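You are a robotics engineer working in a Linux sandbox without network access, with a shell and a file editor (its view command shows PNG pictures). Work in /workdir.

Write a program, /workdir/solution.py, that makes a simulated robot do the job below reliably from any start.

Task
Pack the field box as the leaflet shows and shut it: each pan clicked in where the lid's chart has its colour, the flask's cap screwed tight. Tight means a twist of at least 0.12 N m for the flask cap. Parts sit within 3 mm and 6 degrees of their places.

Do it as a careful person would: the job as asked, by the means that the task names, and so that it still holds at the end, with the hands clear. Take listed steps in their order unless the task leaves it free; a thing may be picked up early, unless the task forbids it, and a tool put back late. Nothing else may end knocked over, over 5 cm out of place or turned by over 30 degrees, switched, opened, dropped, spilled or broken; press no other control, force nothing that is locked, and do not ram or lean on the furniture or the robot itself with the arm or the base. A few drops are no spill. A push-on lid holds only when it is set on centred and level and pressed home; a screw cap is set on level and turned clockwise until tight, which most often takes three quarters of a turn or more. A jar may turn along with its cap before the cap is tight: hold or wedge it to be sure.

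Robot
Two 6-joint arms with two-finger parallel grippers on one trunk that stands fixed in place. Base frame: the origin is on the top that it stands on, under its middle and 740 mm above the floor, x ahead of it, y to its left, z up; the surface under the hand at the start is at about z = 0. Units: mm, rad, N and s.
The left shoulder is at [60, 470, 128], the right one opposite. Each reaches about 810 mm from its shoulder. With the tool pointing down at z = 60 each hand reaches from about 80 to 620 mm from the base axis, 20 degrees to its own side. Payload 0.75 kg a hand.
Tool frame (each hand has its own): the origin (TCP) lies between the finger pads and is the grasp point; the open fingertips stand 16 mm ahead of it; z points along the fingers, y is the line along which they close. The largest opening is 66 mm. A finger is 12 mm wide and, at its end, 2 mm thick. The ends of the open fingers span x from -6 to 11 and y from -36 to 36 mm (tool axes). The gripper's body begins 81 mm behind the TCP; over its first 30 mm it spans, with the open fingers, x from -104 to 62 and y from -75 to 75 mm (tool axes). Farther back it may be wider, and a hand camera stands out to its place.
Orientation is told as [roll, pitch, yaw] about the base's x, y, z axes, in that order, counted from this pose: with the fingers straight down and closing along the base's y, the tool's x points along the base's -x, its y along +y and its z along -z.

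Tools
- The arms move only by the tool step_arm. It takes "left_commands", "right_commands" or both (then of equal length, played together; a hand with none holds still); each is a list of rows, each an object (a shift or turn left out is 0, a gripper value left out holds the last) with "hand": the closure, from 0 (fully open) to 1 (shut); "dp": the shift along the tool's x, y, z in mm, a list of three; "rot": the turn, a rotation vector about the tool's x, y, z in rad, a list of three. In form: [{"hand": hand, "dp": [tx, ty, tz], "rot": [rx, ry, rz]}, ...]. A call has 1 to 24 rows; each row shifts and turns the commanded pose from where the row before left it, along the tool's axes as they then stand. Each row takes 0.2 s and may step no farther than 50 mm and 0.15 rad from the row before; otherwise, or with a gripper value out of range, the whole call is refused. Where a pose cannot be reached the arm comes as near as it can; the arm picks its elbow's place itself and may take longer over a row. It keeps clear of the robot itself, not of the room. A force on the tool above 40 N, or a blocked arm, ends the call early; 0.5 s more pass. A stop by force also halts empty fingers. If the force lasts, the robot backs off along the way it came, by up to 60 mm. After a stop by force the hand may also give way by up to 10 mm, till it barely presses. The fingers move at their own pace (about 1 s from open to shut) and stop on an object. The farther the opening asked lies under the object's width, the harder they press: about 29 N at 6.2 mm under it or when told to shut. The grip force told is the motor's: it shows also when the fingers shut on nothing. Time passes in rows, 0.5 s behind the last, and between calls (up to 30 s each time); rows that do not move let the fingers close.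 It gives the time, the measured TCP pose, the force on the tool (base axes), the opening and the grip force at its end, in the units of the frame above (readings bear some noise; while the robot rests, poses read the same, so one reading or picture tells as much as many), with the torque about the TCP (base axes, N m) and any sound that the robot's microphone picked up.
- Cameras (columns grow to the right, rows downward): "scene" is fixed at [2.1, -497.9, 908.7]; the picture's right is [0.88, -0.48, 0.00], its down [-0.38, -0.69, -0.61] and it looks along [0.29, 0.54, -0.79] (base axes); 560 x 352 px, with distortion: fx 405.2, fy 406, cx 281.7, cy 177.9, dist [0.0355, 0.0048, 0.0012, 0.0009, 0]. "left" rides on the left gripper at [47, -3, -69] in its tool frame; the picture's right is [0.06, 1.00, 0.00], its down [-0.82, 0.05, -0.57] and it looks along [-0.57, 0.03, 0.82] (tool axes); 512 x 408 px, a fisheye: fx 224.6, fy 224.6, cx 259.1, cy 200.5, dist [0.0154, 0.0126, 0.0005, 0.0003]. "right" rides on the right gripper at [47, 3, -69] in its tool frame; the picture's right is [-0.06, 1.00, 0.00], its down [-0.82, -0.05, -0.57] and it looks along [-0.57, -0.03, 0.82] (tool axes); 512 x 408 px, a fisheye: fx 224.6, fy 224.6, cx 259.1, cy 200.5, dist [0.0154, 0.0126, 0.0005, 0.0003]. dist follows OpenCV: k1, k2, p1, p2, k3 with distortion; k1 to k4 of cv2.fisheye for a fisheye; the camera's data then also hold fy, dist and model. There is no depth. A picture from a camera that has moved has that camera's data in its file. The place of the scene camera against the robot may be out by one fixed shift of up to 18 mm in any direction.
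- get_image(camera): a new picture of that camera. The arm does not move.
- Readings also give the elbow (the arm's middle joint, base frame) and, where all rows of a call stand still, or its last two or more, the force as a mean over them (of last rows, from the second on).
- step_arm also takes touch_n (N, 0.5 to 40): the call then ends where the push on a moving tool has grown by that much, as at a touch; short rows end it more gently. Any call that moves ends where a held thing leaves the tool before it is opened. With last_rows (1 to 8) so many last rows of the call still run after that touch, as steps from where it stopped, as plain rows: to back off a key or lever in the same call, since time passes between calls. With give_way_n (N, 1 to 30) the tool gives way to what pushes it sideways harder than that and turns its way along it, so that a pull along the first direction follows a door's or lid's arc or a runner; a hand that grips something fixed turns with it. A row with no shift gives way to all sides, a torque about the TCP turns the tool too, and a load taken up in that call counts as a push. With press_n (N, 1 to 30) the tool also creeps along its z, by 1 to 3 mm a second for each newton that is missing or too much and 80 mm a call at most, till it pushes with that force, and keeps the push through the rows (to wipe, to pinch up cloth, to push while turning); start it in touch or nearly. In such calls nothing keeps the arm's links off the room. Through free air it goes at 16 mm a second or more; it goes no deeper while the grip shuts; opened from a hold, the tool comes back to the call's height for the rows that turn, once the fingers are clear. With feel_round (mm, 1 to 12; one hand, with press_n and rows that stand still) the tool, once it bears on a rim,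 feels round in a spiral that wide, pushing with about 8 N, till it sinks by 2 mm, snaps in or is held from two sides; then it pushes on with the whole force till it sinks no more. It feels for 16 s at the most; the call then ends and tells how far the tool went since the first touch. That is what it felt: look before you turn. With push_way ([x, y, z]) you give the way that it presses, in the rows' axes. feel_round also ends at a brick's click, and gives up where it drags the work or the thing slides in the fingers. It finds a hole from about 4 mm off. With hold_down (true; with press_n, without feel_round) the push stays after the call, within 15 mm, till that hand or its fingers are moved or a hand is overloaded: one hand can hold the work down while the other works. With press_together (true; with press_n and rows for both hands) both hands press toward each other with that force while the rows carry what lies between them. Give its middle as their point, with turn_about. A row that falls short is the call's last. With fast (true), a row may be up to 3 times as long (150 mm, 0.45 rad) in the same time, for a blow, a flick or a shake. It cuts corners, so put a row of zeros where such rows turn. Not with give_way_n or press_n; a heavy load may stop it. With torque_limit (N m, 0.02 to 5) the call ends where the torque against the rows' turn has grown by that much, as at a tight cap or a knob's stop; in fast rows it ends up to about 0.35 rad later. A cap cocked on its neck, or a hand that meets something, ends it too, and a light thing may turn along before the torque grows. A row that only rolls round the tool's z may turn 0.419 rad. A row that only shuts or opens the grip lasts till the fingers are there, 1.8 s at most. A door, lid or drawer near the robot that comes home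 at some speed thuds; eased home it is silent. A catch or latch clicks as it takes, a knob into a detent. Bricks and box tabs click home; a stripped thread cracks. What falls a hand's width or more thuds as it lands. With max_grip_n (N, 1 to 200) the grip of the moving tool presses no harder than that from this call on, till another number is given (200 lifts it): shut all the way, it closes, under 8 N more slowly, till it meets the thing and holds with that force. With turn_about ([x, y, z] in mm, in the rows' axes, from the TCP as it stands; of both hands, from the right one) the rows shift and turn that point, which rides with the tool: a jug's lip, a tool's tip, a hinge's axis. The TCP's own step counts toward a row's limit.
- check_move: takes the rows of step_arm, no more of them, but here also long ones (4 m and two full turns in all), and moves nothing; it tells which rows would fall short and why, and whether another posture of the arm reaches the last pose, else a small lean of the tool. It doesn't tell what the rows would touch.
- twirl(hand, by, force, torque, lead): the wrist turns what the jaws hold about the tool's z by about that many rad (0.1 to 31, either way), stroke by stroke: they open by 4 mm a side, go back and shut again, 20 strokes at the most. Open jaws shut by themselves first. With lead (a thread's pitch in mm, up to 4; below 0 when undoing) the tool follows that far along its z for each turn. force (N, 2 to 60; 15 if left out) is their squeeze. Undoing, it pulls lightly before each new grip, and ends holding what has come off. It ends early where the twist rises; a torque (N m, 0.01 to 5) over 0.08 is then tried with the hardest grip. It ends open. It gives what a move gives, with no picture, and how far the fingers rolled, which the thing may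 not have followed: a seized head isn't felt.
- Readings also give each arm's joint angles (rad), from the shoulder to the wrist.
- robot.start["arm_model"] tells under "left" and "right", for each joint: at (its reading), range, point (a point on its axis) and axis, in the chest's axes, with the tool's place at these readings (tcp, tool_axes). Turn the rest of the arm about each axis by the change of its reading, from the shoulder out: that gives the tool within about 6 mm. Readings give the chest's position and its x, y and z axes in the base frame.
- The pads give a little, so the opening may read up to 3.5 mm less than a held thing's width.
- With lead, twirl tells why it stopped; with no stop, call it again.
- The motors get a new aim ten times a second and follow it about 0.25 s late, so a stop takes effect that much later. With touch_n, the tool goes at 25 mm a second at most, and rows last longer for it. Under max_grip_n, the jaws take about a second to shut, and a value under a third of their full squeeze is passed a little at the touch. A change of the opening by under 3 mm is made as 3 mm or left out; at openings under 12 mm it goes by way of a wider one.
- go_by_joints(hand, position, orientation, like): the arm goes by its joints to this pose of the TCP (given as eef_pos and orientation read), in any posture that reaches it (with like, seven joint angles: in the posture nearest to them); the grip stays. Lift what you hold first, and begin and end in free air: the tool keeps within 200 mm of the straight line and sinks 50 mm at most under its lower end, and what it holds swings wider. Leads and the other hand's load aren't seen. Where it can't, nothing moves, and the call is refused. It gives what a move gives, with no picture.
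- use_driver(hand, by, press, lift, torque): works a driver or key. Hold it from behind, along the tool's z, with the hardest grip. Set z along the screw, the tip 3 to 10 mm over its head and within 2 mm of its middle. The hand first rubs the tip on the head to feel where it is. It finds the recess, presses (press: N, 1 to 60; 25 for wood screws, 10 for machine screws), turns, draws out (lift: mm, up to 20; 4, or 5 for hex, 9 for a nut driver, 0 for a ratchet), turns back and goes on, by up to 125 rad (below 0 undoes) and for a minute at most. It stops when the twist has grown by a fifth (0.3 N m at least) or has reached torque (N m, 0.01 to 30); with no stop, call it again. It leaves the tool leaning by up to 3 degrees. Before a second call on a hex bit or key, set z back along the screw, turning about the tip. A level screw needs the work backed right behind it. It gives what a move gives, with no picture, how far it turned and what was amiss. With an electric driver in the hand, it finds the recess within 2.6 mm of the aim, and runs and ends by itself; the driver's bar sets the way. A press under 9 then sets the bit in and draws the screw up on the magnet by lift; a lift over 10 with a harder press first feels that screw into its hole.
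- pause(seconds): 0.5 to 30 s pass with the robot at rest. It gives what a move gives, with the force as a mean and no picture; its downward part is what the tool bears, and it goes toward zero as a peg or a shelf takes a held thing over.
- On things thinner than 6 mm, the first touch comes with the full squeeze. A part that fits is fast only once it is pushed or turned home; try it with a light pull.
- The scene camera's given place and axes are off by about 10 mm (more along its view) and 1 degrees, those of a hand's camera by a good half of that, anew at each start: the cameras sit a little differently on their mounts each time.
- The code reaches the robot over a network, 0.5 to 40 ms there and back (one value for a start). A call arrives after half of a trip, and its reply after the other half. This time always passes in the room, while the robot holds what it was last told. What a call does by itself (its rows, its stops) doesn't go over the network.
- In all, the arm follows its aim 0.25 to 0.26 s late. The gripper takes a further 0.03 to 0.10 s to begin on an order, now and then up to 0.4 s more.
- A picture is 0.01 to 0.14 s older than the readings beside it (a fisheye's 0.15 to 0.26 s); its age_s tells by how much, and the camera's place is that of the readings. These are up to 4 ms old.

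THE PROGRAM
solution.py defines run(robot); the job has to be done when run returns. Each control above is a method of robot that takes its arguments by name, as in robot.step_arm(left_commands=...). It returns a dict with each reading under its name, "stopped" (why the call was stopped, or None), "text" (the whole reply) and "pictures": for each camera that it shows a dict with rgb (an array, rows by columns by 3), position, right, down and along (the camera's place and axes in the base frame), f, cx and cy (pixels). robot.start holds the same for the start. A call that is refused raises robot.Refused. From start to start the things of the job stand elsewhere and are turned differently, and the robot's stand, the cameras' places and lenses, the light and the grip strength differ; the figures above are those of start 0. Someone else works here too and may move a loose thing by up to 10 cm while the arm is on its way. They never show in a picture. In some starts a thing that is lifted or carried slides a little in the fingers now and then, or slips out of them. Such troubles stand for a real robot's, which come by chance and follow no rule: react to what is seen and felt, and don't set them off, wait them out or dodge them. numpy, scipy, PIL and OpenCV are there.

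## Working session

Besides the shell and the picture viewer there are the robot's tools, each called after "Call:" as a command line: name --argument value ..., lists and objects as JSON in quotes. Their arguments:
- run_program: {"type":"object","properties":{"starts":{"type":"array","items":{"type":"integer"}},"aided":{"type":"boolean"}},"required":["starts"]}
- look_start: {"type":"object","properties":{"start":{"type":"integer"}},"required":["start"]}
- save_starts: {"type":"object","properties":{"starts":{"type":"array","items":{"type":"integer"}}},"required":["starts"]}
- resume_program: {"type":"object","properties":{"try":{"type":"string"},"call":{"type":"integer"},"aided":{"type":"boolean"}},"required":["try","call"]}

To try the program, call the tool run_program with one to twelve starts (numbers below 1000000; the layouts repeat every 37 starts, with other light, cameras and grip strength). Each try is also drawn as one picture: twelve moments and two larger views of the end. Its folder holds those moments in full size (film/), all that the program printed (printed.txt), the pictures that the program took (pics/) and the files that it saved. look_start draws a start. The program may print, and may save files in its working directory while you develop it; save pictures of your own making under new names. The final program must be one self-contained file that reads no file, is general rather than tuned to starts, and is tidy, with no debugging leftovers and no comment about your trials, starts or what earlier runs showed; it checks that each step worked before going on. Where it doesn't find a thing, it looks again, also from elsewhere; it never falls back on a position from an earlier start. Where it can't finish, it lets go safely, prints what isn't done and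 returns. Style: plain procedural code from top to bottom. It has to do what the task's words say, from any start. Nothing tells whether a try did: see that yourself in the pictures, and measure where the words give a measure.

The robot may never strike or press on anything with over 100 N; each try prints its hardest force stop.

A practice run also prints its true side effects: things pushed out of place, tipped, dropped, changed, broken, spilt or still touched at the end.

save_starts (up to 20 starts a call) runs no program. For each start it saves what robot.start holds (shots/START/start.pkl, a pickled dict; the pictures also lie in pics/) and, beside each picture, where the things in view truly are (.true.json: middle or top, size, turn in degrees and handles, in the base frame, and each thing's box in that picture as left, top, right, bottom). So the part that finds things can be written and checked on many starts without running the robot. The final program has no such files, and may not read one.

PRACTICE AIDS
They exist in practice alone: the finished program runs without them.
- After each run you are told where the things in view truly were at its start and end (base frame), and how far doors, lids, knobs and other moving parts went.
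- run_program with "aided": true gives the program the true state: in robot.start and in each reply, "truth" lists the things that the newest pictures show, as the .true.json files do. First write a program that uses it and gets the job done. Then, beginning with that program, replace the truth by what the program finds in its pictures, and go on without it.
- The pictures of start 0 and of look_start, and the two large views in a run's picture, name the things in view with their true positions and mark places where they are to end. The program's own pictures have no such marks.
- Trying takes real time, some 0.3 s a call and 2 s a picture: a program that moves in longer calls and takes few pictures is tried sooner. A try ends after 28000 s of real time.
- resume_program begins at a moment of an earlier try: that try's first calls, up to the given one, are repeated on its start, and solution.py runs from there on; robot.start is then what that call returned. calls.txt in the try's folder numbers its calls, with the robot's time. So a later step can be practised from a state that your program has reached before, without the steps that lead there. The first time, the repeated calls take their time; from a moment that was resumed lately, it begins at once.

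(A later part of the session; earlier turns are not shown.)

```bash
cd /workdir && cat src/e_survey.py src/f_handle.py
```

```text
# ------------------------------------------------------------ looking round

SIDE = {"left": 1, "right": -1}
HIGH = 210.0


def down_at(x, y, z, yaw=0.0):
    return pose(rot_z(yaw) @ DOWN, (x, y, z))


def park(hand):
    """Takes a hand out of the other's way."""
    if SIDE[hand] * tips(hand)[1, 3] < 350 or tips(hand)[2, 3] < 150:
        travel(hand, down_at(260, SIDE[hand] * 420, HIGH))


def nearest_hand(place):
    return min(HANDS, key=lambda hand: norm(place - SHOULDER[hand][:2]))


def call_on(hand):
    park(HANDS[1 - HANDS.index(hand)])


def look_from(hand, x, y, z=HIGH, turn=0.0):
    """A picture from above a point, or from as near to there as the arm can get, with the wrist turned."""
    call_on(hand)
    points, solids = carried_points(hand), obstacles()
    for share, more in itertools.product((0, 0.15, 0.3, 0.5), (0, 0.5, -0.5, 1, -1)):
        toward = np.array([x + share * (260 - x), y + share * (SIDE[hand] * 100 - y)]) - SHOULDER[hand][:2]
        place = SHOULDER[hand][:2] + unit(toward) * np.clip(norm(toward), 230, np.sqrt(585 ** 2 - (z + 88) ** 2))
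        T = down_at(*place, z, np.arctan2(toward[1], toward[0]) + turn + more)
        if within_reach(hand, T) and clearances(hand, [joints_for(hand, T)], points, solids)[0] > 0:
            break
    travel(hand, T)
    return look(hand)


def spot_parts(view, names, seen):
    """Adds the parts that a picture shows better than those before it to `seen`."""
    plan = map_of(view, camera_in(view)[:3, 3], 220, 16)
    for name in names:
        if seen.get(name, (0,))[0] < 0.9:
            seen[name] = max(seen.get(name, (0.6, None)), find_part(view, plan, name), key=first)


def search_for(name):
    """Looks for a part from above: first where it was last known to be, then all over the table."""
    hint, seen = W["hints"].get(name), {}
    places = [np.array([x, y]) for y in (330, -330, 150, -130, 20, 480, -480) for x in (190, 370)]
    if hint is not None:
        places = [hint] + sorted(places, key=lambda place: norm(place - hint))
    for place, turn in itertools.product(places, (0.9, -0.9)):
        spot_parts(look_from(nearest_hand(place), *place, HIGH, turn), [name], seen)
        if seen[name][0] > 0.75:
            break
    note("search", name, seen[name][0], None if seen[name][1] is None else to_vector(seen[name][1]) * DEG, truth(name))  #dev
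    if seen[name][1] is None:
        W["wrong"].pop(name, None)
        raise Trouble("the %s was not found" % name)
    W["loose"][name] = seen[name][1]


def read_chart(views):
    """The pan for each socket as the lid's chart has it, or None while a patch has not been seen.

    Each picture comes with the lid's pose in its camera's frame.
    """
    scores = np.zeros((len(CHART), len(PANS)))
    for view, lid in views:
        for k, middle in enumerate(CHART):
            patch = grid(-9, 9, -12, 12, spacing=3) + middle
            paper = grid(21, 23, -12, 12, spacing=3) * [np.copysign(1, -middle[0]), 1, 1] + middle
            colours = [sample(balanced(view), project(view["lens"], apply(lid, points)))
                       [in_sight(view, np.eye(4), apply(lid, points))] for points in (patch, paper)]
            if len(colours[0]) > 30 and len(colours[1]) > 8:
                rgb = np.median(colours[0], 0) / np.median(colours[1], 0)
                scores[k] = np.maximum(scores[k], [likeness(rgb, 1, PARTS[name]["colour"]) for name in PANS])
    sockets, pans = linear_sum_assignment(-scores)
    note("chart", scores[sockets, pans], pans)  #dev
    return [PANS[k] for k in pans] if scores[sockets, pans].min() > 0.3 else None


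def locate_box(hand):
    """Searches for the box from above, all round the table's middle. Returns the picture and its pose."""
    places = [(250, 30), (180, 90), (320, 100), (200, -40)]
    for x, y in [W["state"][18:20]] * (W["lid"] is not None) + places:
        view = look_from(hand, x, y)
        lid, W["lid"] = W["lid"], LID_OPEN
        box = find_box(view, (x, y), np.radians(np.arange(0, 360, 2.5)))
        if box is not None:
            return view, box
        W["lid"] = lid
    raise Trouble("the box was not found")


def view_box(hand, u, v, turn=0.0):
    """Looks at the box from above a point of it. Returns the picture and the box's pose in it."""
    view = look_from(hand, *apply(box_pose(), [u, v, 0])[:2], 185, turn)
    box = find_box(view)
    return locate_box(hand) if box is None else (view, box)


def survey():
    """Finds the box, the trays and the parts. Reads the order of the pans from the lid's chart."""
    robot, views = W["robot"], {}
    for hand in HANDS:
        views[hand] = [look_from(hand, x, SIDE[hand] * 310, turn=SIDE[hand] * turn) for x, turn in ((200, 0.85), (360, 0.5))]
        find_mount(hand, [view_of(hand, robot.start["pictures"][hand], robot.start)] + views[hand])
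    locate_box("left")
    pictures = []
    for u, v, turn in ((-70, -40, 0.9), (70, -40, -0.9), (0, -70, 0), (-50, -70, -1.4), (50, -70, 1.4),
                       (0, -20, 1.4), (0, -20, -1.4), (0, -40, 2.5), (0, -40, -2.5)):
        view, box = view_box("left", u, v, turn)
        pictures.append((view, inv(camera_in(view)) @ box @ inv(box_pose()) @ lid_pose(W["lid"])))
        W["chart"] = read_chart(pictures)
        if W["chart"] and len(pictures) > 1:
            break
    else:
        raise Trouble("the lid's chart could not be read")
    W["seats"].update(zip(W["chart"], PAN_SOCKETS))
    for u in (70, -70):
        view_box("right", u, -30)
    W["trays"] = [T for score, T in (max(map(search_tray, views[hand]), key=first) for hand in HANDS) if score > 0.1]
    seen = {}
    for view in views["left"] + views["right"]:
        spot_parts(view, PARTS, seen)
    W["loose"] = {name: T for name, (_, T) in seen.items() if T is not None}
    note("survey", W["state"], {k: (round(float(q), 2), None if T is None else T[:3, 3]) for k, (q, T) in seen.items()})  #dev
    for name in PARTS:
        if name not in W["loose"]:
            with contextlib.suppress(Trouble):
                search_for(name)
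    W["rests"] = W["loose"].get("brush")
    return True


# ------------------------------------------------------- taking and putting

def look_for(view, name):
    """Looks for a part in a picture from close above it, and notes its pose. Returns whether it is seen."""
    T, part = place_of(name), PARTS[name]
    for reach, least in ((35, 0.6), (130, 0.75)):
        plan = map_of(view, T[:3, 3], reach + part["size"][0] / 2, T[2, 3] + part["level"])
        quality, found = find_part(view, plan, name)
        note("seen", name, quality, None if found is None else (found[:3, 3] - T[:3, 3], tilt_of(found) * 57.3), truth(name))  #dev
        if quality > least:
            W["loose"][name] = same_way_round(name, found, T)
            return True
    return False


def close_in(hand, name, G):
    """Measures a part's pose anew from the hand that is to take it, once more if a finger hides it."""
    T, view = place_of(name), look(hand)
    if look_for(view, name):
        return
    if in_sight(view, camera_in(view), apply(T, part_points(name))).mean() < 0.7:
        move_to(hand, raised(T @ G, rise_of(name) + 3))
        if look_for(look(hand), name):
            return
    W["wrong"].setdefault(name, []).append(T[:2, 3])
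    mark_missing(name, T[:3, 3])
    raise Trouble("the %s is not where it was" % name)


def grasp(hand, name, G, across):
    """Takes a part and lifts it clear. Returns False if it has to be planned for anew."""
    call_on(hand)
    set_fingers(hand, across + 12, max_grip_n=PARTS[name]["squeeze"])
    travel(hand, way_in(hand, name, place_of(name), G, across + 9, round_part(name))[1])
    close_in(hand, name, G)
    T = place_of(name)
    gate = way_in(hand, name, T, G, across + 9, round_part(name))[1]
    above = raised(T @ G, rise_of(name))
    if (gate is None or min(norm((P - tips(hand))[:3, 3]) for P in (gate, above)) > 45
            or norm(miss_of(tips(hand), above, (0, 0, 0))[3:]) > 0.5):
        return False
    settle(hand, above, 1.5)
    settle(hand, T @ G, 1.5, tries=2, headroom=0)
    if norm((tips(hand) - T @ G)[:3, 3]) > 4.5:
        raise Trouble("the fingers did not get round the %s" % name)
    set_fingers(hand, 0)
    note("closed", opening_of(hand), W["reply"][hand + "_gripper_force"])  #dev
    if not across - (12 if name == "sponge" else 5) < opening_of(hand) < across + 3:
        set_fingers(hand, across + 12)
        mark_missing(name, T[:3, 3])
        raise Trouble("the fingers did not close on the %s as they should" % name)
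    H = inv(G)
    H[2, 3] = (inv(tips(hand)) @ T)[2, 3]
    W[hand].update(held=(name, H), across=across)
    del W["loose"][name]
    back_off(hand, rise_of(name), round_part(name))
    return True


def see_held(hand, view):
    """Measures how the held part sits in the fingers, where it may have slid."""
    name, H = W[hand]["held"]
    pitch = 0.005 if name in ("brush", "tube") else 0.03
    T, share = fit_part(view, name, tips_in(view) @ H, [3, 0.8, 1.5, 0.02, pitch, 0.03], (4, 2, 1), True)
    if share < 0.6:
        for shift in ((0, 0, 0), (-7, 0, 0), (7, 0, 0), (0, 0, 6)):
            other = fit_part(view, name, tips_in(view) @ shifted(H, shift), [6, 0.8, 5, 0.02, 0.25, 0.04], (6, 3, 1.5), True)
            T, share = other if other[1] > share + 0.1 else (T, share)
    note("held", share, to_vector(inv(H) @ inv(tips_in(view)) @ T) * DEG)  #dev
    if share < 0.35:
        raise Trouble("the %s cannot be made out in the fingers" % name)
    W[hand]["held"] = (name, inv(tips_in(view)) @ T)


def let_go(hand):
    """Opens the fingers a little. Returns the pose of the part that they held."""
    H = W[hand]["held"][1]
    W[hand]["held"] = None
    set_fingers(hand, W[hand]["across"] + 5)
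    return tips(hand) @ H


def lay_down(hand, spots):
    """Lays the held part down on the first of the spots that the hand gets to with ease."""
    name, H = W[hand]["held"]
    best = (np.inf,)
    for spot in spots:
        best = min(best, (*way_in(hand, name, spot, inv(H), W[hand]["across"] + 9, round_part(name)), spot), key=first)
        if best[0] < 1:
            break
    if best[0] == np.inf:
        raise Trouble("there is no room to lay the %s down" % name)
    travel(hand, best[1])
    with contextlib.suppress(Trouble):
        see_held(hand, look(hand))
    H = W[hand]["held"][1]
    settle(hand, raised(best[2] @ inv(H), 7), 3, H[:3, 3], 1)
    lower(hand, raised(best[2] @ inv(H), -2), H[:3, 3])
    relax(hand)
    T = let_go(hand)
    W["loose"][name] = flat(*T[:2, 3], yaw_of(T), best[2][2, 3])
    W["wrong"].pop(name, None)
    back_off(hand, rise_of(name), round_part(name))


def box_shift(before):
    """How far any corner of the box has moved since it had this x, y and yaw."""
    change = W["state"][18:] - before
    return norm(change[:2]) + 150 * abs(wrap(change[2]))


def box_stayed(hand):
    """Looks whether the box is still where it was, if it is in sight, and finds it again if it is not."""
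    view, before = look(hand), W["state"][18:]
    if sum(len(g[0]) for g in box_features(view)) >= 45 and find_box(view) is None:
        locate_box(hand)
    return box_shift(before) < 10


def sight(hand):
    """Looks at the held part and the box. Returns the box's pose as this arm sees it, or None."""
    view = look(hand)
    see_held(hand, view)
    return find_box(view)


def seat_for(hand):
    """The seat for the held part, and the pose to come down to it from."""
    (name, H), across = W[hand]["held"], W[hand]["across"]
    cost, seat = best_seat(hand, name, inv(H), across, tips(hand), round_part(name))
    if cost == np.inf:
        raise Trouble("the %s cannot be put in as it is held" % name)
    return seat, way_in(hand, name, box_pose() @ seat, inv(H), across + 5, round_part(name))[1]


def bring(hand):
    """Carries the held part to just over its seat, with an eye on the box. Returns the seat."""
    for _ in range(4):
        travel(hand, seat_for(hand)[1], 125)
        if not box_stayed(hand):
            continue
        seat, gate = seat_for(hand)
        travel(hand, gate)
        before = W["state"][18:]
        box = sight(hand)
        if box is None:
            locate_box(hand)
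        elif box_shift(before) < 10:
            name, H = W[hand]["held"]
            move_to(hand, raised(box @ seat @ inv(H), rise_of(name)))
            settle(hand, raised(box @ seat @ inv(H), PARTS[name]["entry"] + 4), 1.2, H[:3, 3], 3)
            return seat
    raise Trouble("the box was not where it was expected")


def aim_at(hand, seat):
    """From a new picture, the pose that puts the held part on a seat, and the part's foot in the hand."""
    before = W["state"][18:]
    box = sight(hand)
    if box is None or box_shift(before) > 15:
        raise Trouble("the box was lost from sight")
    name, H = W[hand]["held"]
    note("hover", to_vector(inv(box @ seat) @ tips(hand) @ H) * DEG, (inv(H))[:3, 3], truth(name))  #dev
    return box @ seat @ inv(H), H[:3, 3]


def snapped(since):
    """Whether something has snapped in since so many sounds were heard, and has not popped out again."""
    sounds = [sound for sound in W["sounds"][since:] if any(word in sound for word in ("snap", "click", "pop"))]
    return bool(sounds) and sounds[-1].rfind("pop") < max(sounds[-1].rfind("snap"), sounds[-1].rfind("click"))


def press_home(hand, point, most):
    """Pushes down harder and harder, until something snaps in or gives way. Returns whether it snapped."""
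    since, start, stance = len(W["sounds"]), tips(hand), joints(hand)
    for _ in range(10):
        lack = most - force_on(hand)[2]
        if lack < 1 or miss_of(tips(hand), start, point)[2] < -3.5:
            break
        stopped = bear(hand, np.clip(lack, 4, 10), point, stance)
        note("  press", miss_of(tips(hand), start, point) * DEG, force_on(hand))  #dev
        if stopped or snapped(since):
            break
    relax(hand)
    return snapped(since)


def set_down(hand, seat):
    """Lowers the held part into its seat; a pan is pressed as hard as the grip holds it."""
    name, since = W[hand]["held"][0], len(W["sounds"])
    entry = PARTS[name]["entry"]
    for shift in ((0, 0), (0, 0), (0.6, 0.6), (-0.6, -0.6), (0.6, -0.6), (-0.6, 0.6), (0, 0)):
        goal, point = aim_at(hand, seat @ flat(*shift, 0))
        settle(hand, raised(goal, entry + 2), 0.7, point)
        lower(hand, raised(goal, max(1, CLEAR_OF_RIBS - seat[2, 3] - inv(W[hand]["held"][1])[2, 3])), point)
        if name not in PANS:
            relax(hand)
        elif snapped(since) or press_home(hand, point, 27):
            return
        goal, point = aim_at(hand, seat)
        miss = miss_of(tips(hand), goal, point)
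        if norm(miss[:2]) < (1.6 if name in PANS else 2.2) and miss[2] < max(2.5, entry / 2) and abs(miss[5]) < 0.07:
            return
        move_to(hand, raised(tips(hand), entry + 4 - miss[2]), learn=0)
    raise Trouble("the %s does not go into its place" % name)


def push_pan(hand, name, T):
    """Presses a pan that stands in its socket at T home with the shut fingertips."""
    top = pose(tips(hand)[:3, :3], apply(T, [0, 0, PARTS[name]["size"][2]])) @ pose(t=(-PAD_MIDDLE, 0, 0))
    move_to(hand, raised(top, 6), learn=0)
    set_fingers(hand, 0)
    settle(hand, raised(top, 4), 1.5, tries=2)
    lower(hand, raised(top, -4))
    press_home(hand, (PAD_MIDDLE, 0, 0), 38)


def sits(name, view, box, tolerance):
    """Whether a picture shows a packed part in its place, or None if it does not show that clearly."""
    seat = same_way_round(name, W["seats"][name], W["boxed"][name])
    T, share = fit_part(view, name, box @ seat, [2, 2, 1, 0.02, 0.02, 0.1], (4, 2, 1))
    miss = to_vector(inv(box @ seat) @ T)
    note("after", name, share, miss * DEG, truth(name))  #dev
    if share < 0.4 or norm(miss[:2]) > tolerance or abs(miss[5]) > 0.03 * tolerance:
        return False if share > 0.8 else None
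    W["boxed"][name] = seat @ flat(*miss[:2], miss[5])
    return True


def check_seat(name, view, box, tolerance):
    """Whether a part is in its place, by this picture or a second one. If it is not, it counts as loose again."""
    seated = sits(name, view, box, tolerance)
    if seated is None:
        hand = nearest_hand(place_of(name)[:2, 3])
        set_fingers(hand, OPEN_WIDTH)
        seated = sits(name, *view_box(hand, *W["boxed"][name][:2, 3] * [1, 0.5] - [0, 25]), 3.0)
    if not seated:
        W["loose"][name] = box_pose() @ W["boxed"].pop(name)
        W["fallen"].add(name)
    return bool(seated)


def put_in(hand):
    """Sets the held part into its seat, lets go and backs off. Returns whether it sits there."""
    name, since = W[hand]["held"][0], len(W["sounds"])
    seat = bring(hand)
    set_down(hand, seat)
    T = let_go(hand)
    W["loose"][name] = box_pose() @ seat
    W["wrong"].pop(name, None)
    if name in PANS and not snapped(since):
        push_pan(hand, name, T)
    back_off(hand, max(6, T[2, 3] + PARTS[name]["hold"] + rise_of(name) - tips(hand)[2, 3]), round_part(name))
    set_fingers(hand, W[hand]["across"] + 12)
    if name in PANS and not snapped(since):
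        raise Trouble("the %s did not click in" % name)
    del W["loose"][name]
    W["boxed"][name] = seat
    view = look(hand)
    box = find_box(view)
    if box is None:
        view, box = view_box(hand, seat[0, 3], min(seat[1, 3], -20))
    if name in PANS: T, share = fit_part(view, name, box @ seat, [2, 2, 1, 0.02, 0.02, 0.1], (4, 2, 1)); note("after", name, share, to_vector(inv(box @ seat) @ T) * DEG, truth(name))  #dev
    return name in PANS or check_seat(name, view, box, 2.2)
```

```bash
cd /workdir && cat src/g_close.py src/h_job.py devlog.py dev.py lg.sh ed.py res.py; cat tmp/m2.py
```

```text
# ---------------------------------------------------- the cap and the lid

TWIST = 0.18
TURN_STEP = np.radians(10)


def cap_grip(yaw, lean):
    """The pose of the fingertips in the cap's frame."""
    height = PARTS["cap"]["hold"] + 4 * abs(np.sin(lean))
    return pose(rot_z(yaw) @ DOWN @ rot_y(lean), (0, 0, height)) @ pose(t=(-PAD_MIDDLE, 0, 0))


def plan_strokes():
    """The hand, its lean and its yaws for the longest clockwise stroke on the cap that is clear of the lid."""
    cap, solids, best = place_of("cap"), round_part("cap"), (np.inf,)
    for lean, hand in itertools.product(np.radians([0, 10, -10, 20, -20, 30, -30]), HANDS):
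        def free(yaw):
            P = cap @ cap_grip(yaw, lean)
            return within_reach(hand, raised(P, 15)) and clearances(hand, [joints_for(hand, P)], hand_points(45), solids)[0] > 2

        for is_free, yaws in itertools.groupby(np.arange(3 * PI, 0, -TURN_STEP), free):
            yaws = list(yaws)
            for yaws in ([yaws[k:k + 16] for k in (max(0, len(yaws) - 16) // 2,)] if is_free and len(yaws) > 3 else []):
                cost = 60 / len(yaws) + (lean / 0.25) ** 2
                if cost < best[0]:
                    ways = [way_in(hand, "cap", cap, cap_grip(yaw, lean), 45, solids)[0] for yaw in (yaws[0], yaws[len(yaws) // 2])]
                    best = min(best, (cost + np.mean(ways), hand, lean, yaws), key=first)
    note("strokes", best[:3], np.degrees(best[3]) if best[0] < np.inf else None)  #dev
    if best[0] == np.inf:
        raise Trouble("no arm can turn the cap")
    return best[1:]


def see_cap(hand):
    """The cap's pose on the flask as this arm sees it, turned as it is noted."""
    view, before = look(hand), W["state"][18:]
    box = find_box(view)
    if box is None or box_shift(before) > 15:
        raise Trouble("the box was lost from sight")
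    cap = box @ W["boxed"]["cap"]
    T, share = fit_part(view, "cap", cap, [1.5, 1.5, 0.7, 0.01, 0.01, 0.001], (3, 2, 1))
    note("cap", share, to_vector(inv(cap) @ T) * DEG, W["state"][18:], truth("flask"))  #dev
    if share < 0.4:
        raise Trouble("the cap cannot be made out on the flask")
    W["boxed"]["cap"] = shifted(W["boxed"]["cap"], (inv(box) @ T - W["boxed"]["cap"])[:3, 3] * [1, 1, 0])
    return box @ W["boxed"]["cap"]


def turn_cap(hand, lean, yaws, twists):
    """One clockwise stroke with a light push. Notes the twists felt, and returns whether the cap is tight."""
    grip = cap_grip(yaws[0], lean)
    cap, yaw = tips(hand) @ inv(grip), yaws[0]
    cap = flat(*cap[:2, 3], yaw_of(cap), cap[2, 3])
    while yaw > yaws[-1] + 0.01:
        idle = np.clip(np.median(twists[:12]), 0, 0.15) if len(twists) > 5 else 0.05
        turn = TURN_STEP if not twists or twists[-1] < idle + 0.07 else TURN_STEP / 2
        yaw -= turn
        sunk = PITCH * (yaws[0] - yaw) / (2 * PI)
        goal = raised(cap, -0.6 - sunk) @ cap_grip(yaw, lean)
        above = miss_of(tips(hand), goal, (4, 0, 0))[2] > 1.5 and force_on(hand)[2] < 5
        if move_to(hand, goal, learn=(0.4 * above, 0), rest=2):
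            raise Trouble("the hand was stopped while it turned the cap")
        twists.append(W["reply"][hand + "_torque"][2])
        W["boxed"]["cap"][2, 3] = max(FLOOR + CAP_DOWN, W["boxed"]["cap"][2, 3] - PITCH * turn / (2 * PI))
        note("  turn", len(twists), np.degrees(yaw), twists[-1], force_on(hand), miss_of(tips(hand), cap @ cap_grip(yaw, lean), (4, 0, 0)) * DEG)  #dev
        if len(twists) > 1 and twists[-1] > idle + TWIST and twists[-2] > idle + TWIST / 3:
            return True
    return False


def screw_cap():
    """Screws the cap down, stroke by stroke, until the twist shows that it is tight."""
    hand, lean, yaws = plan_strokes()
    grip, twists = cap_grip(yaws[0], lean), []
    call_on(hand)
    set_fingers(hand, 45, max_grip_n=200)
    gate = way_in(hand, "cap", place_of("cap"), grip, 45, round_part("cap"))[1]
    travel(hand, gate)
    settle(hand, raised(see_cap(hand) @ grip, rise_of("cap")), 1.5)
    while len(twists) < 130:
        cap = see_cap(hand)
        settle(hand, cap @ grip, 1.0, inv(grip)[:3, 3], 3, 0)
        set_fingers(hand, 0)
        note("closed", opening_of(hand))  #dev
        if abs(opening_of(hand) - 35) > 3:
            raise Trouble("the fingers did not close on the cap as they should")
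        tight = turn_cap(hand, lean, yaws, twists)
        relax(hand)
        set_fingers(hand, 45)
        if tight:
            W["boxed"]["cap"][2, 3] = FLOOR + CAP_DOWN
            back_off(hand, rise_of("cap"), round_part("cap"))
            see_cap(hand)  #dev
            return True
        move_through(hand, [joints_for(hand, cap @ cap_grip(yaw, lean)) for yaw in yaws[-2::-1]])
    raise Trouble("the cap does not get tight")


def on_lid(angle, u, yaw, lean, gap=2.0):
    """The pose of the shut fingertips on the outside of the lid, near its front edge."""
    point = apply(lid_pose(angle), [u, -130, LID_DEPTH + gap])
    return pose(rot_z(W["state"][20] + yaw) @ DOWN @ rot_y(lean), point) @ pose(t=(-4, 0, 0))


def plan_push():
    """The hand and its place and turn on the lid with which it can follow the lid all the way round."""
    solids, best = obstacles(["lid", "table"]), (np.inf,)
    angles = np.radians([128, 108, 85, 60, 30, 0])
    for lean, u, hand, yaw in itertools.product(np.radians([0, 15, -15, 30, -30]), (0, 35, -35, 70, -70, 105, -105),
                                                HANDS, np.arange(8) * PI / 4):
        cost = (u / 50) ** 2 + (lean / 0.3) ** 2 + abs(np.sin(yaw))
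        if cost < best[0]:
            poses = [on_lid(angle, u, yaw, lean) for angle in angles]
            if all(within_reach(hand, P) for P in poses + [raised(poses[0], 50)]):
                path = [joints_for(hand, P) for P in poses]
                room = min(*clearances(hand, path, hand_points(0), solids),
                           *clearances(hand, path[:1], hand_points(0), lid_solids()) + 8)
                cost += max(0, 25 - room) ** 2 / 60 + (max(0, stretch(hand, poses[0]) - 560) / 22) ** 2
                if room > 5 and abs(np.diff(path, axis=0)).max() < 1:
                    best = min(best, (cost, hand, (u, yaw, lean)), key=first)
    note("push", best)  #dev
    if best[0] == np.inf:
        raise Trouble("no arm can get behind the lid")
    return best[1:]


def push_lid():
    """Pushes the lid over from behind and follows it down. Returns the hand and its pose on the shut lid."""
    view_box(plan_push()[0], 0, -20)
    hand, touch = plan_push()
    call_on(hand)
    set_fingers(hand, 0, max_grip_n=200)
    travel(hand, raised(on_lid(np.radians(128), *touch), 50))
    move_to(hand, on_lid(np.radians(128), *touch))
    move_through(hand, [joints_for(hand, on_lid(angle, *touch)) for angle in np.radians(np.arange(124, 7, -4))])
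    return hand, on_lid(0, *touch, gap=0)


def shut_lid():
    """Shuts the lid and presses it home. Its height and its catch's click tell that it is shut."""
    since = len(W["sounds"])
    hand, top = push_lid()
    lower(hand, raised(top, -6), (4, 0, 0))
    if abs(miss_of(tips(hand), top, (4, 0, 0))[2]) < 5:
        press_home(hand, (4, 0, 0), 12 if snapped(since) else 38)
    height = miss_of(tips(hand), top, (4, 0, 0))[2]
    note("lid", height, W["sounds"][since:])  #dev
    move_to(hand, raised(tips(hand), 50), learn=0)
    if height < -5 and not snapped(since):
        raise Trouble("the lid was missed")
    W["lid"] = 0.0 if snapped(since) else np.radians(3)
    return True


# ----------------------------------------------------------------- the job

def regroup():
    """After a trouble: takes the hands out of tight places, and lays down what they hold."""
    for hand in HANDS:
        held = W[hand]["held"]
        if not held and opening_of(hand) > 5:
            set_fingers(hand, opening_of(hand) + 8 * (W["reply"][hand + "_gripper_force"] > 3))
        if tips(hand)[2, 3] < 40:
            back_off(hand, 15, obstacles(["table", "floor"]))
        if held:
            lay_down(hand, itertools.islice(free_spots(held[0]), 400))


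def attempt(what, action, tries):
    """Repeats an action until it has worked, and sorts things out after each trouble."""
    troubled = False
    for _ in range(tries):
        try:
            if troubled:
                regroup()
                troubled = False
            if action():
                return True
        except Trouble as trouble:
            print("%s: %s" % (what, trouble))
            note("TROUBLE", what, trouble)  #dev
            troubled = True
    with contextlib.suppress(Trouble):
        regroup()
    return False


def move_part(name):
    """Takes a part one step nearer to its seat. Returns whether it sits there."""
    if place_of(name) is None:
        search_for(name)
    hand, index, G, across, spot = plan_move(name)
    try:
        if not grasp(hand, name, G, across):
            return False
        if spot is not None:
            lay_down(hand, itertools.chain([spot], itertools.islice(free_spots(name), 160)))
            return False
        return put_in(hand)
    except Trouble:
        W["failed"][name, hand, index] = W["failed"].get((name, hand, index), 0) + 1.5
        raise


def begin(robot):
    W.clear()
    W.update(robot=robot, reply=robot.start, state=np.zeros(21),
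             spread=np.diag(np.r_[ARM_SPREAD, ARM_SPREAD, 1, 1, 1] ** 2), lid=None, trays=[], rests=None,
             seats={name: part["seat"] for name, part in PARTS.items()},
             boxed={}, loose={}, hints={}, wrong={}, fallen=set(), failed={}, sounds=[])
    for hand in HANDS:
        W[hand] = {"aim": read_pose(hand, robot.start), "sag": np.zeros(6), "play": PLAY, "held": None, "across": 0}


def pack(name):
    """Puts a part into its place, unless it is there. Returns whether it is."""
    return name in W["boxed"] or attempt(name, lambda: move_part(name), 10)


def look_over():
    """Checks that the parts which merely lie in their places are still there."""
    hand = nearest_hand(apply(box_pose(), [60, 0, 0])[:2])
    set_fingers(hand, OPEN_WIDTH)
    view, box = view_box(hand, 40, -30)
    for name in [name for name in W["boxed"] if name not in PANS + ["cap"]]:
        check_seat(name, view, box, 3.0)
    return True


def pack_box():
    """The leaflet's steps. Returns those that are not done."""
    undone = []
    names = W["chart"] + ["flask", "cap", "sponge", "tube", "brush", "eraser", "insert"]
    for name in names:
        note("=====", name)  #dev
        if name != "cap":
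            pack(name)
        elif "flask" in W["boxed"]:
            W["seats"]["cap"] = raised(W["boxed"]["flask"], CAP_ON)
            if not (pack(name) and attempt(name, screw_cap, 3)):
                undone.append("screwing the cap tight")
    note("=====", "lid")  #dev
    packed = list(W["boxed"])
    attempt("box", look_over, 2)
    undone += ["packing the " + name for name in names if not (name in packed and pack(name))]
    if undone or not attempt("lid", shut_lid, 3) or W["lid"] > 0:
        undone.append("shutting the lid")
    return undone


def run(robot):
    begin(robot)
    undone = pack_box() if attempt("looking round", survey, 3) else ["the whole job"]
    for hand in HANDS:
        with contextlib.suppress(Trouble):
            park(hand)
    print("Not done: " + ", ".join(undone) if undone else "The box is packed and shut.")


import pickle, time
LOG = open('log.txt', 'w')
np.set_printoptions(precision=2, suppress=True, linewidth=220)
def note(*a):
    print('%6.1f' % W['reply']['time'], *[('%.2f' % x if isinstance(x, float) else x) for x in a], file=LOG, flush=True)
def dump(name):
    pickle.dump({k: v for k, v in W.items() if k != 'robot'}, open(name + '.pkl', 'wb'))
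_look = look
def look(hand):
    r = W["robot"].get_image(camera=hand); p = r["pictures"][hand]
    v = view_of(hand, p, W["reply"]); n = W['n'] = W.get('n', -1) + 1
    v['truth'] = W['truth'] = r.get('truth')
    keep = {k: x for k, x in W.items() if k not in ('robot', 'reply', 'views')}
    pickle.dump({'pic': p, 'r': {k: x for k, x in W['reply'].items() if k != 'pictures'}, 'truth': r.get('truth'), 'hand': hand, 'W': keep}, open('V_%d.pkl' % n, 'wb'))
    note('look', n, hand, tips(hand)[:3, 3])
    return v
def truth(name):
    for t in W.get('truth') or []:
        if name in t['name']:
            b = [x for x in W['truth'] if x['name'] == 'field box']
            c = apply(inv(flat(*b[0]['centre'][:2], np.radians(b[0]['yaw']))), t['centre']) if b else None
            return t['centre'], t['yaw'], t['tilt'], t['foot_top_z'], c
DEG = [1, 1, 1, 57.3, 57.3, 57.3]
_command = command
MOT = open('motion.pkl', 'wb')
def command(hand, angles, **o):
    import sys
    f = sys._getframe(1); who = []
    while f and len(who) < 5: who.append(f.f_code.co_name); f = f.f_back
    rec = dict(hand=hand, q0=read_joints(hand, W['reply']), a0=backward(SHOULDER[hand], W[hand]['aim']), aims=np.array(angles) - offsets(hand), t0=W['reply']['time'], sag=W[hand]['sag'], play=W[hand]['play'], who=who, o=o, held=W[hand]['held'] and W[hand]['held'][0])
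    try:
        return _command(hand, angles, **o)
    finally:
        rec.update(q1=read_joints(hand, W['reply']), t1=W['reply']['time'], force=force_on(hand), torque=W['reply'][hand + '_torque'], stopped=W['reply']['stopped'])
        pickle.dump(rec, MOT); MOT.flush()
import sys,pickle,glob,time,types
for f in sorted(glob.glob('src/[a-h]_*.py')): exec(compile(open(f).read(),f,'exec'))
from sheet import sheet,plot
np.set_printoptions(precision=2,suppress=True,linewidth=200)
ld=lambda f:pickle.load(open(f,'rb'))
def lv(f):
    d=ld(f); v=view_of(d['hand'],d['pic'],d['r']); v['truth']=d.get('truth'); v['r']=d['r']; return v
def fresh(n):
    st=ld(f'shots/{n%37}/start.pkl'); W.clear()
    W.update(robot=types.SimpleNamespace(start=st),reply=st,state=np.zeros(21),spread=np.diag(np.r_[ARM_SPREAD,ARM_SPREAD,1,1,1]**2),left={"held":None},right={"held":None},lid=None,boxed={},loose={},trays=[],rests=None,hints={},wrong={},fallen=set(),failed={},sounds=[],seats={n:p["seat"] for n,p in PARTS.items()})
    return st
def draw(v,sets,k=2,gam=0.7):
    im=(255*(cv2.resize(v['rgb'],None,fx=k,fy=k,interpolation=cv2.INTER_CUBIC).clip(0,255)/255)**gam).astype(np.uint8)
    for i,P in enumerate(sets):
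        for q in P: cv2.circle(im,tuple(int(a) for a in (q+.5)*k),globals().get("R",1),[(255,0,0),(0,255,0),(0,90,255),(255,255,0)][i%4],-1)
    return im
def note(*a): print(*a)
def lw(run,n):
    import glob as g
    dr=g.glob('runs/%03d_*'%run)[0]; d=ld(f'{dr}/V_{n}.pkl'); W.clear(); W.update(rests=None,hints={},wrong={},fallen=set()); W.update(d["W"]); W['reply']=d['r']
    v=view_of(d['hand'],d['pic'],d['r']); v['truth']=d.get('truth'); return v
def px(v,T,marks): return project(v['lens'],apply(inv(camera_in(v))@T,marks[:,:3]))
def save(ims,out='tmp/o.png'):
    from PIL import Image
    Image.fromarray(np.hstack(ims) if isinstance(ims,list) else ims).save(out)
DEG=[1,1,1,57.3,57.3,57.3]
# sh lg.sh RUN [from] [to] [full]
f=$(ls -d runs/$(printf %03d $1)_* | sed -n ${5:-1}p)/log.txt
if [ -z "$4" ]; then P='settle|  box|  lower|  press| look |path|  turn|held|chart|survey'; else P='^$'; fi
awk -v a=${2:-0} -v b=${3:-99999} '$1>=a && $1<=b' $f | grep -Ev "$P" | sed -e 's/array//g; s/np.float64//g; s/  */ /g' | cut -c1-190
def sub(f,a,b):
    f='src/'+f; s=open(f).read(); assert s.count(a)==1,(f,a,s.count(a)); open(f,'w').write(s.replace(a,b))
def cut(f,a,b,new):
    f='src/'+f; s=open(f).read(); i=s.index(a); j=s.index(b,i) if b else len(s); open(f,'w').write(s[:i]+new+s[j:])
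# usage: python3 res.py RUN VIEW  -> writes state.py (W as saved with that view) and prints the call number
import sys,glob,pickle,base64,zlib
run,n=int(sys.argv[1]),int(sys.argv[2])
dr=glob.glob('runs/%03d_*'%run)[0]; d=pickle.load(open(f'{dr}/V_{n}.pkl','rb'))
w={k:v for k,v in d['W'].items() if k!='truth'}
open('state.py','w').write("\nimport base64, zlib\ndef restore(robot):\n    W.update(pickle.loads(zlib.decompress(base64.b64decode(%r))))\n    W.update(robot=robot, reply=robot.start)\n"%base64.b64encode(zlib.compress(pickle.dumps(w))))
calls=[l.split() for l in open(dr+'/calls.txt')]
t=d['r']['time']
c=[l for l in calls if l[-1]=='step_arm' or l[-1] in('go_by_joints','pause','twirl')]
c=[l for l in c if abs(float(l[1])-t)<0.051]
print(dr, 'call', c[-1][0] if c else None, 'time', t)
exec(open('mot.py').read())
import sys
note=lambda *a:None
run,view,t0,t1=int(sys.argv[1]),int(sys.argv[2]),float(sys.argv[3]),float(sys.argv[4])
v=lw(run,view); B=inv(box_pose())
for r in motion(run):
    if t0<=r['t0']<=t1:
        h=r['hand']
        P=lambda q: B@pose_at(h,q+offsets(h))
        print('%.1f-%.1f'%(r['t0'],r['t1']),r['who'][:3],'from',P(r['q0'])[:3,3],'to',P(r['q1'])[:3,3],'yaw %.1f'%np.degrees(yaw_of(P(r['q1']))),'dq',((r['q1']-r['q0'])*1e3).round(0),'da',((r['aims'][-1]-r['a0'])*1e3).round(0),'F',r['force'].round(0))
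```

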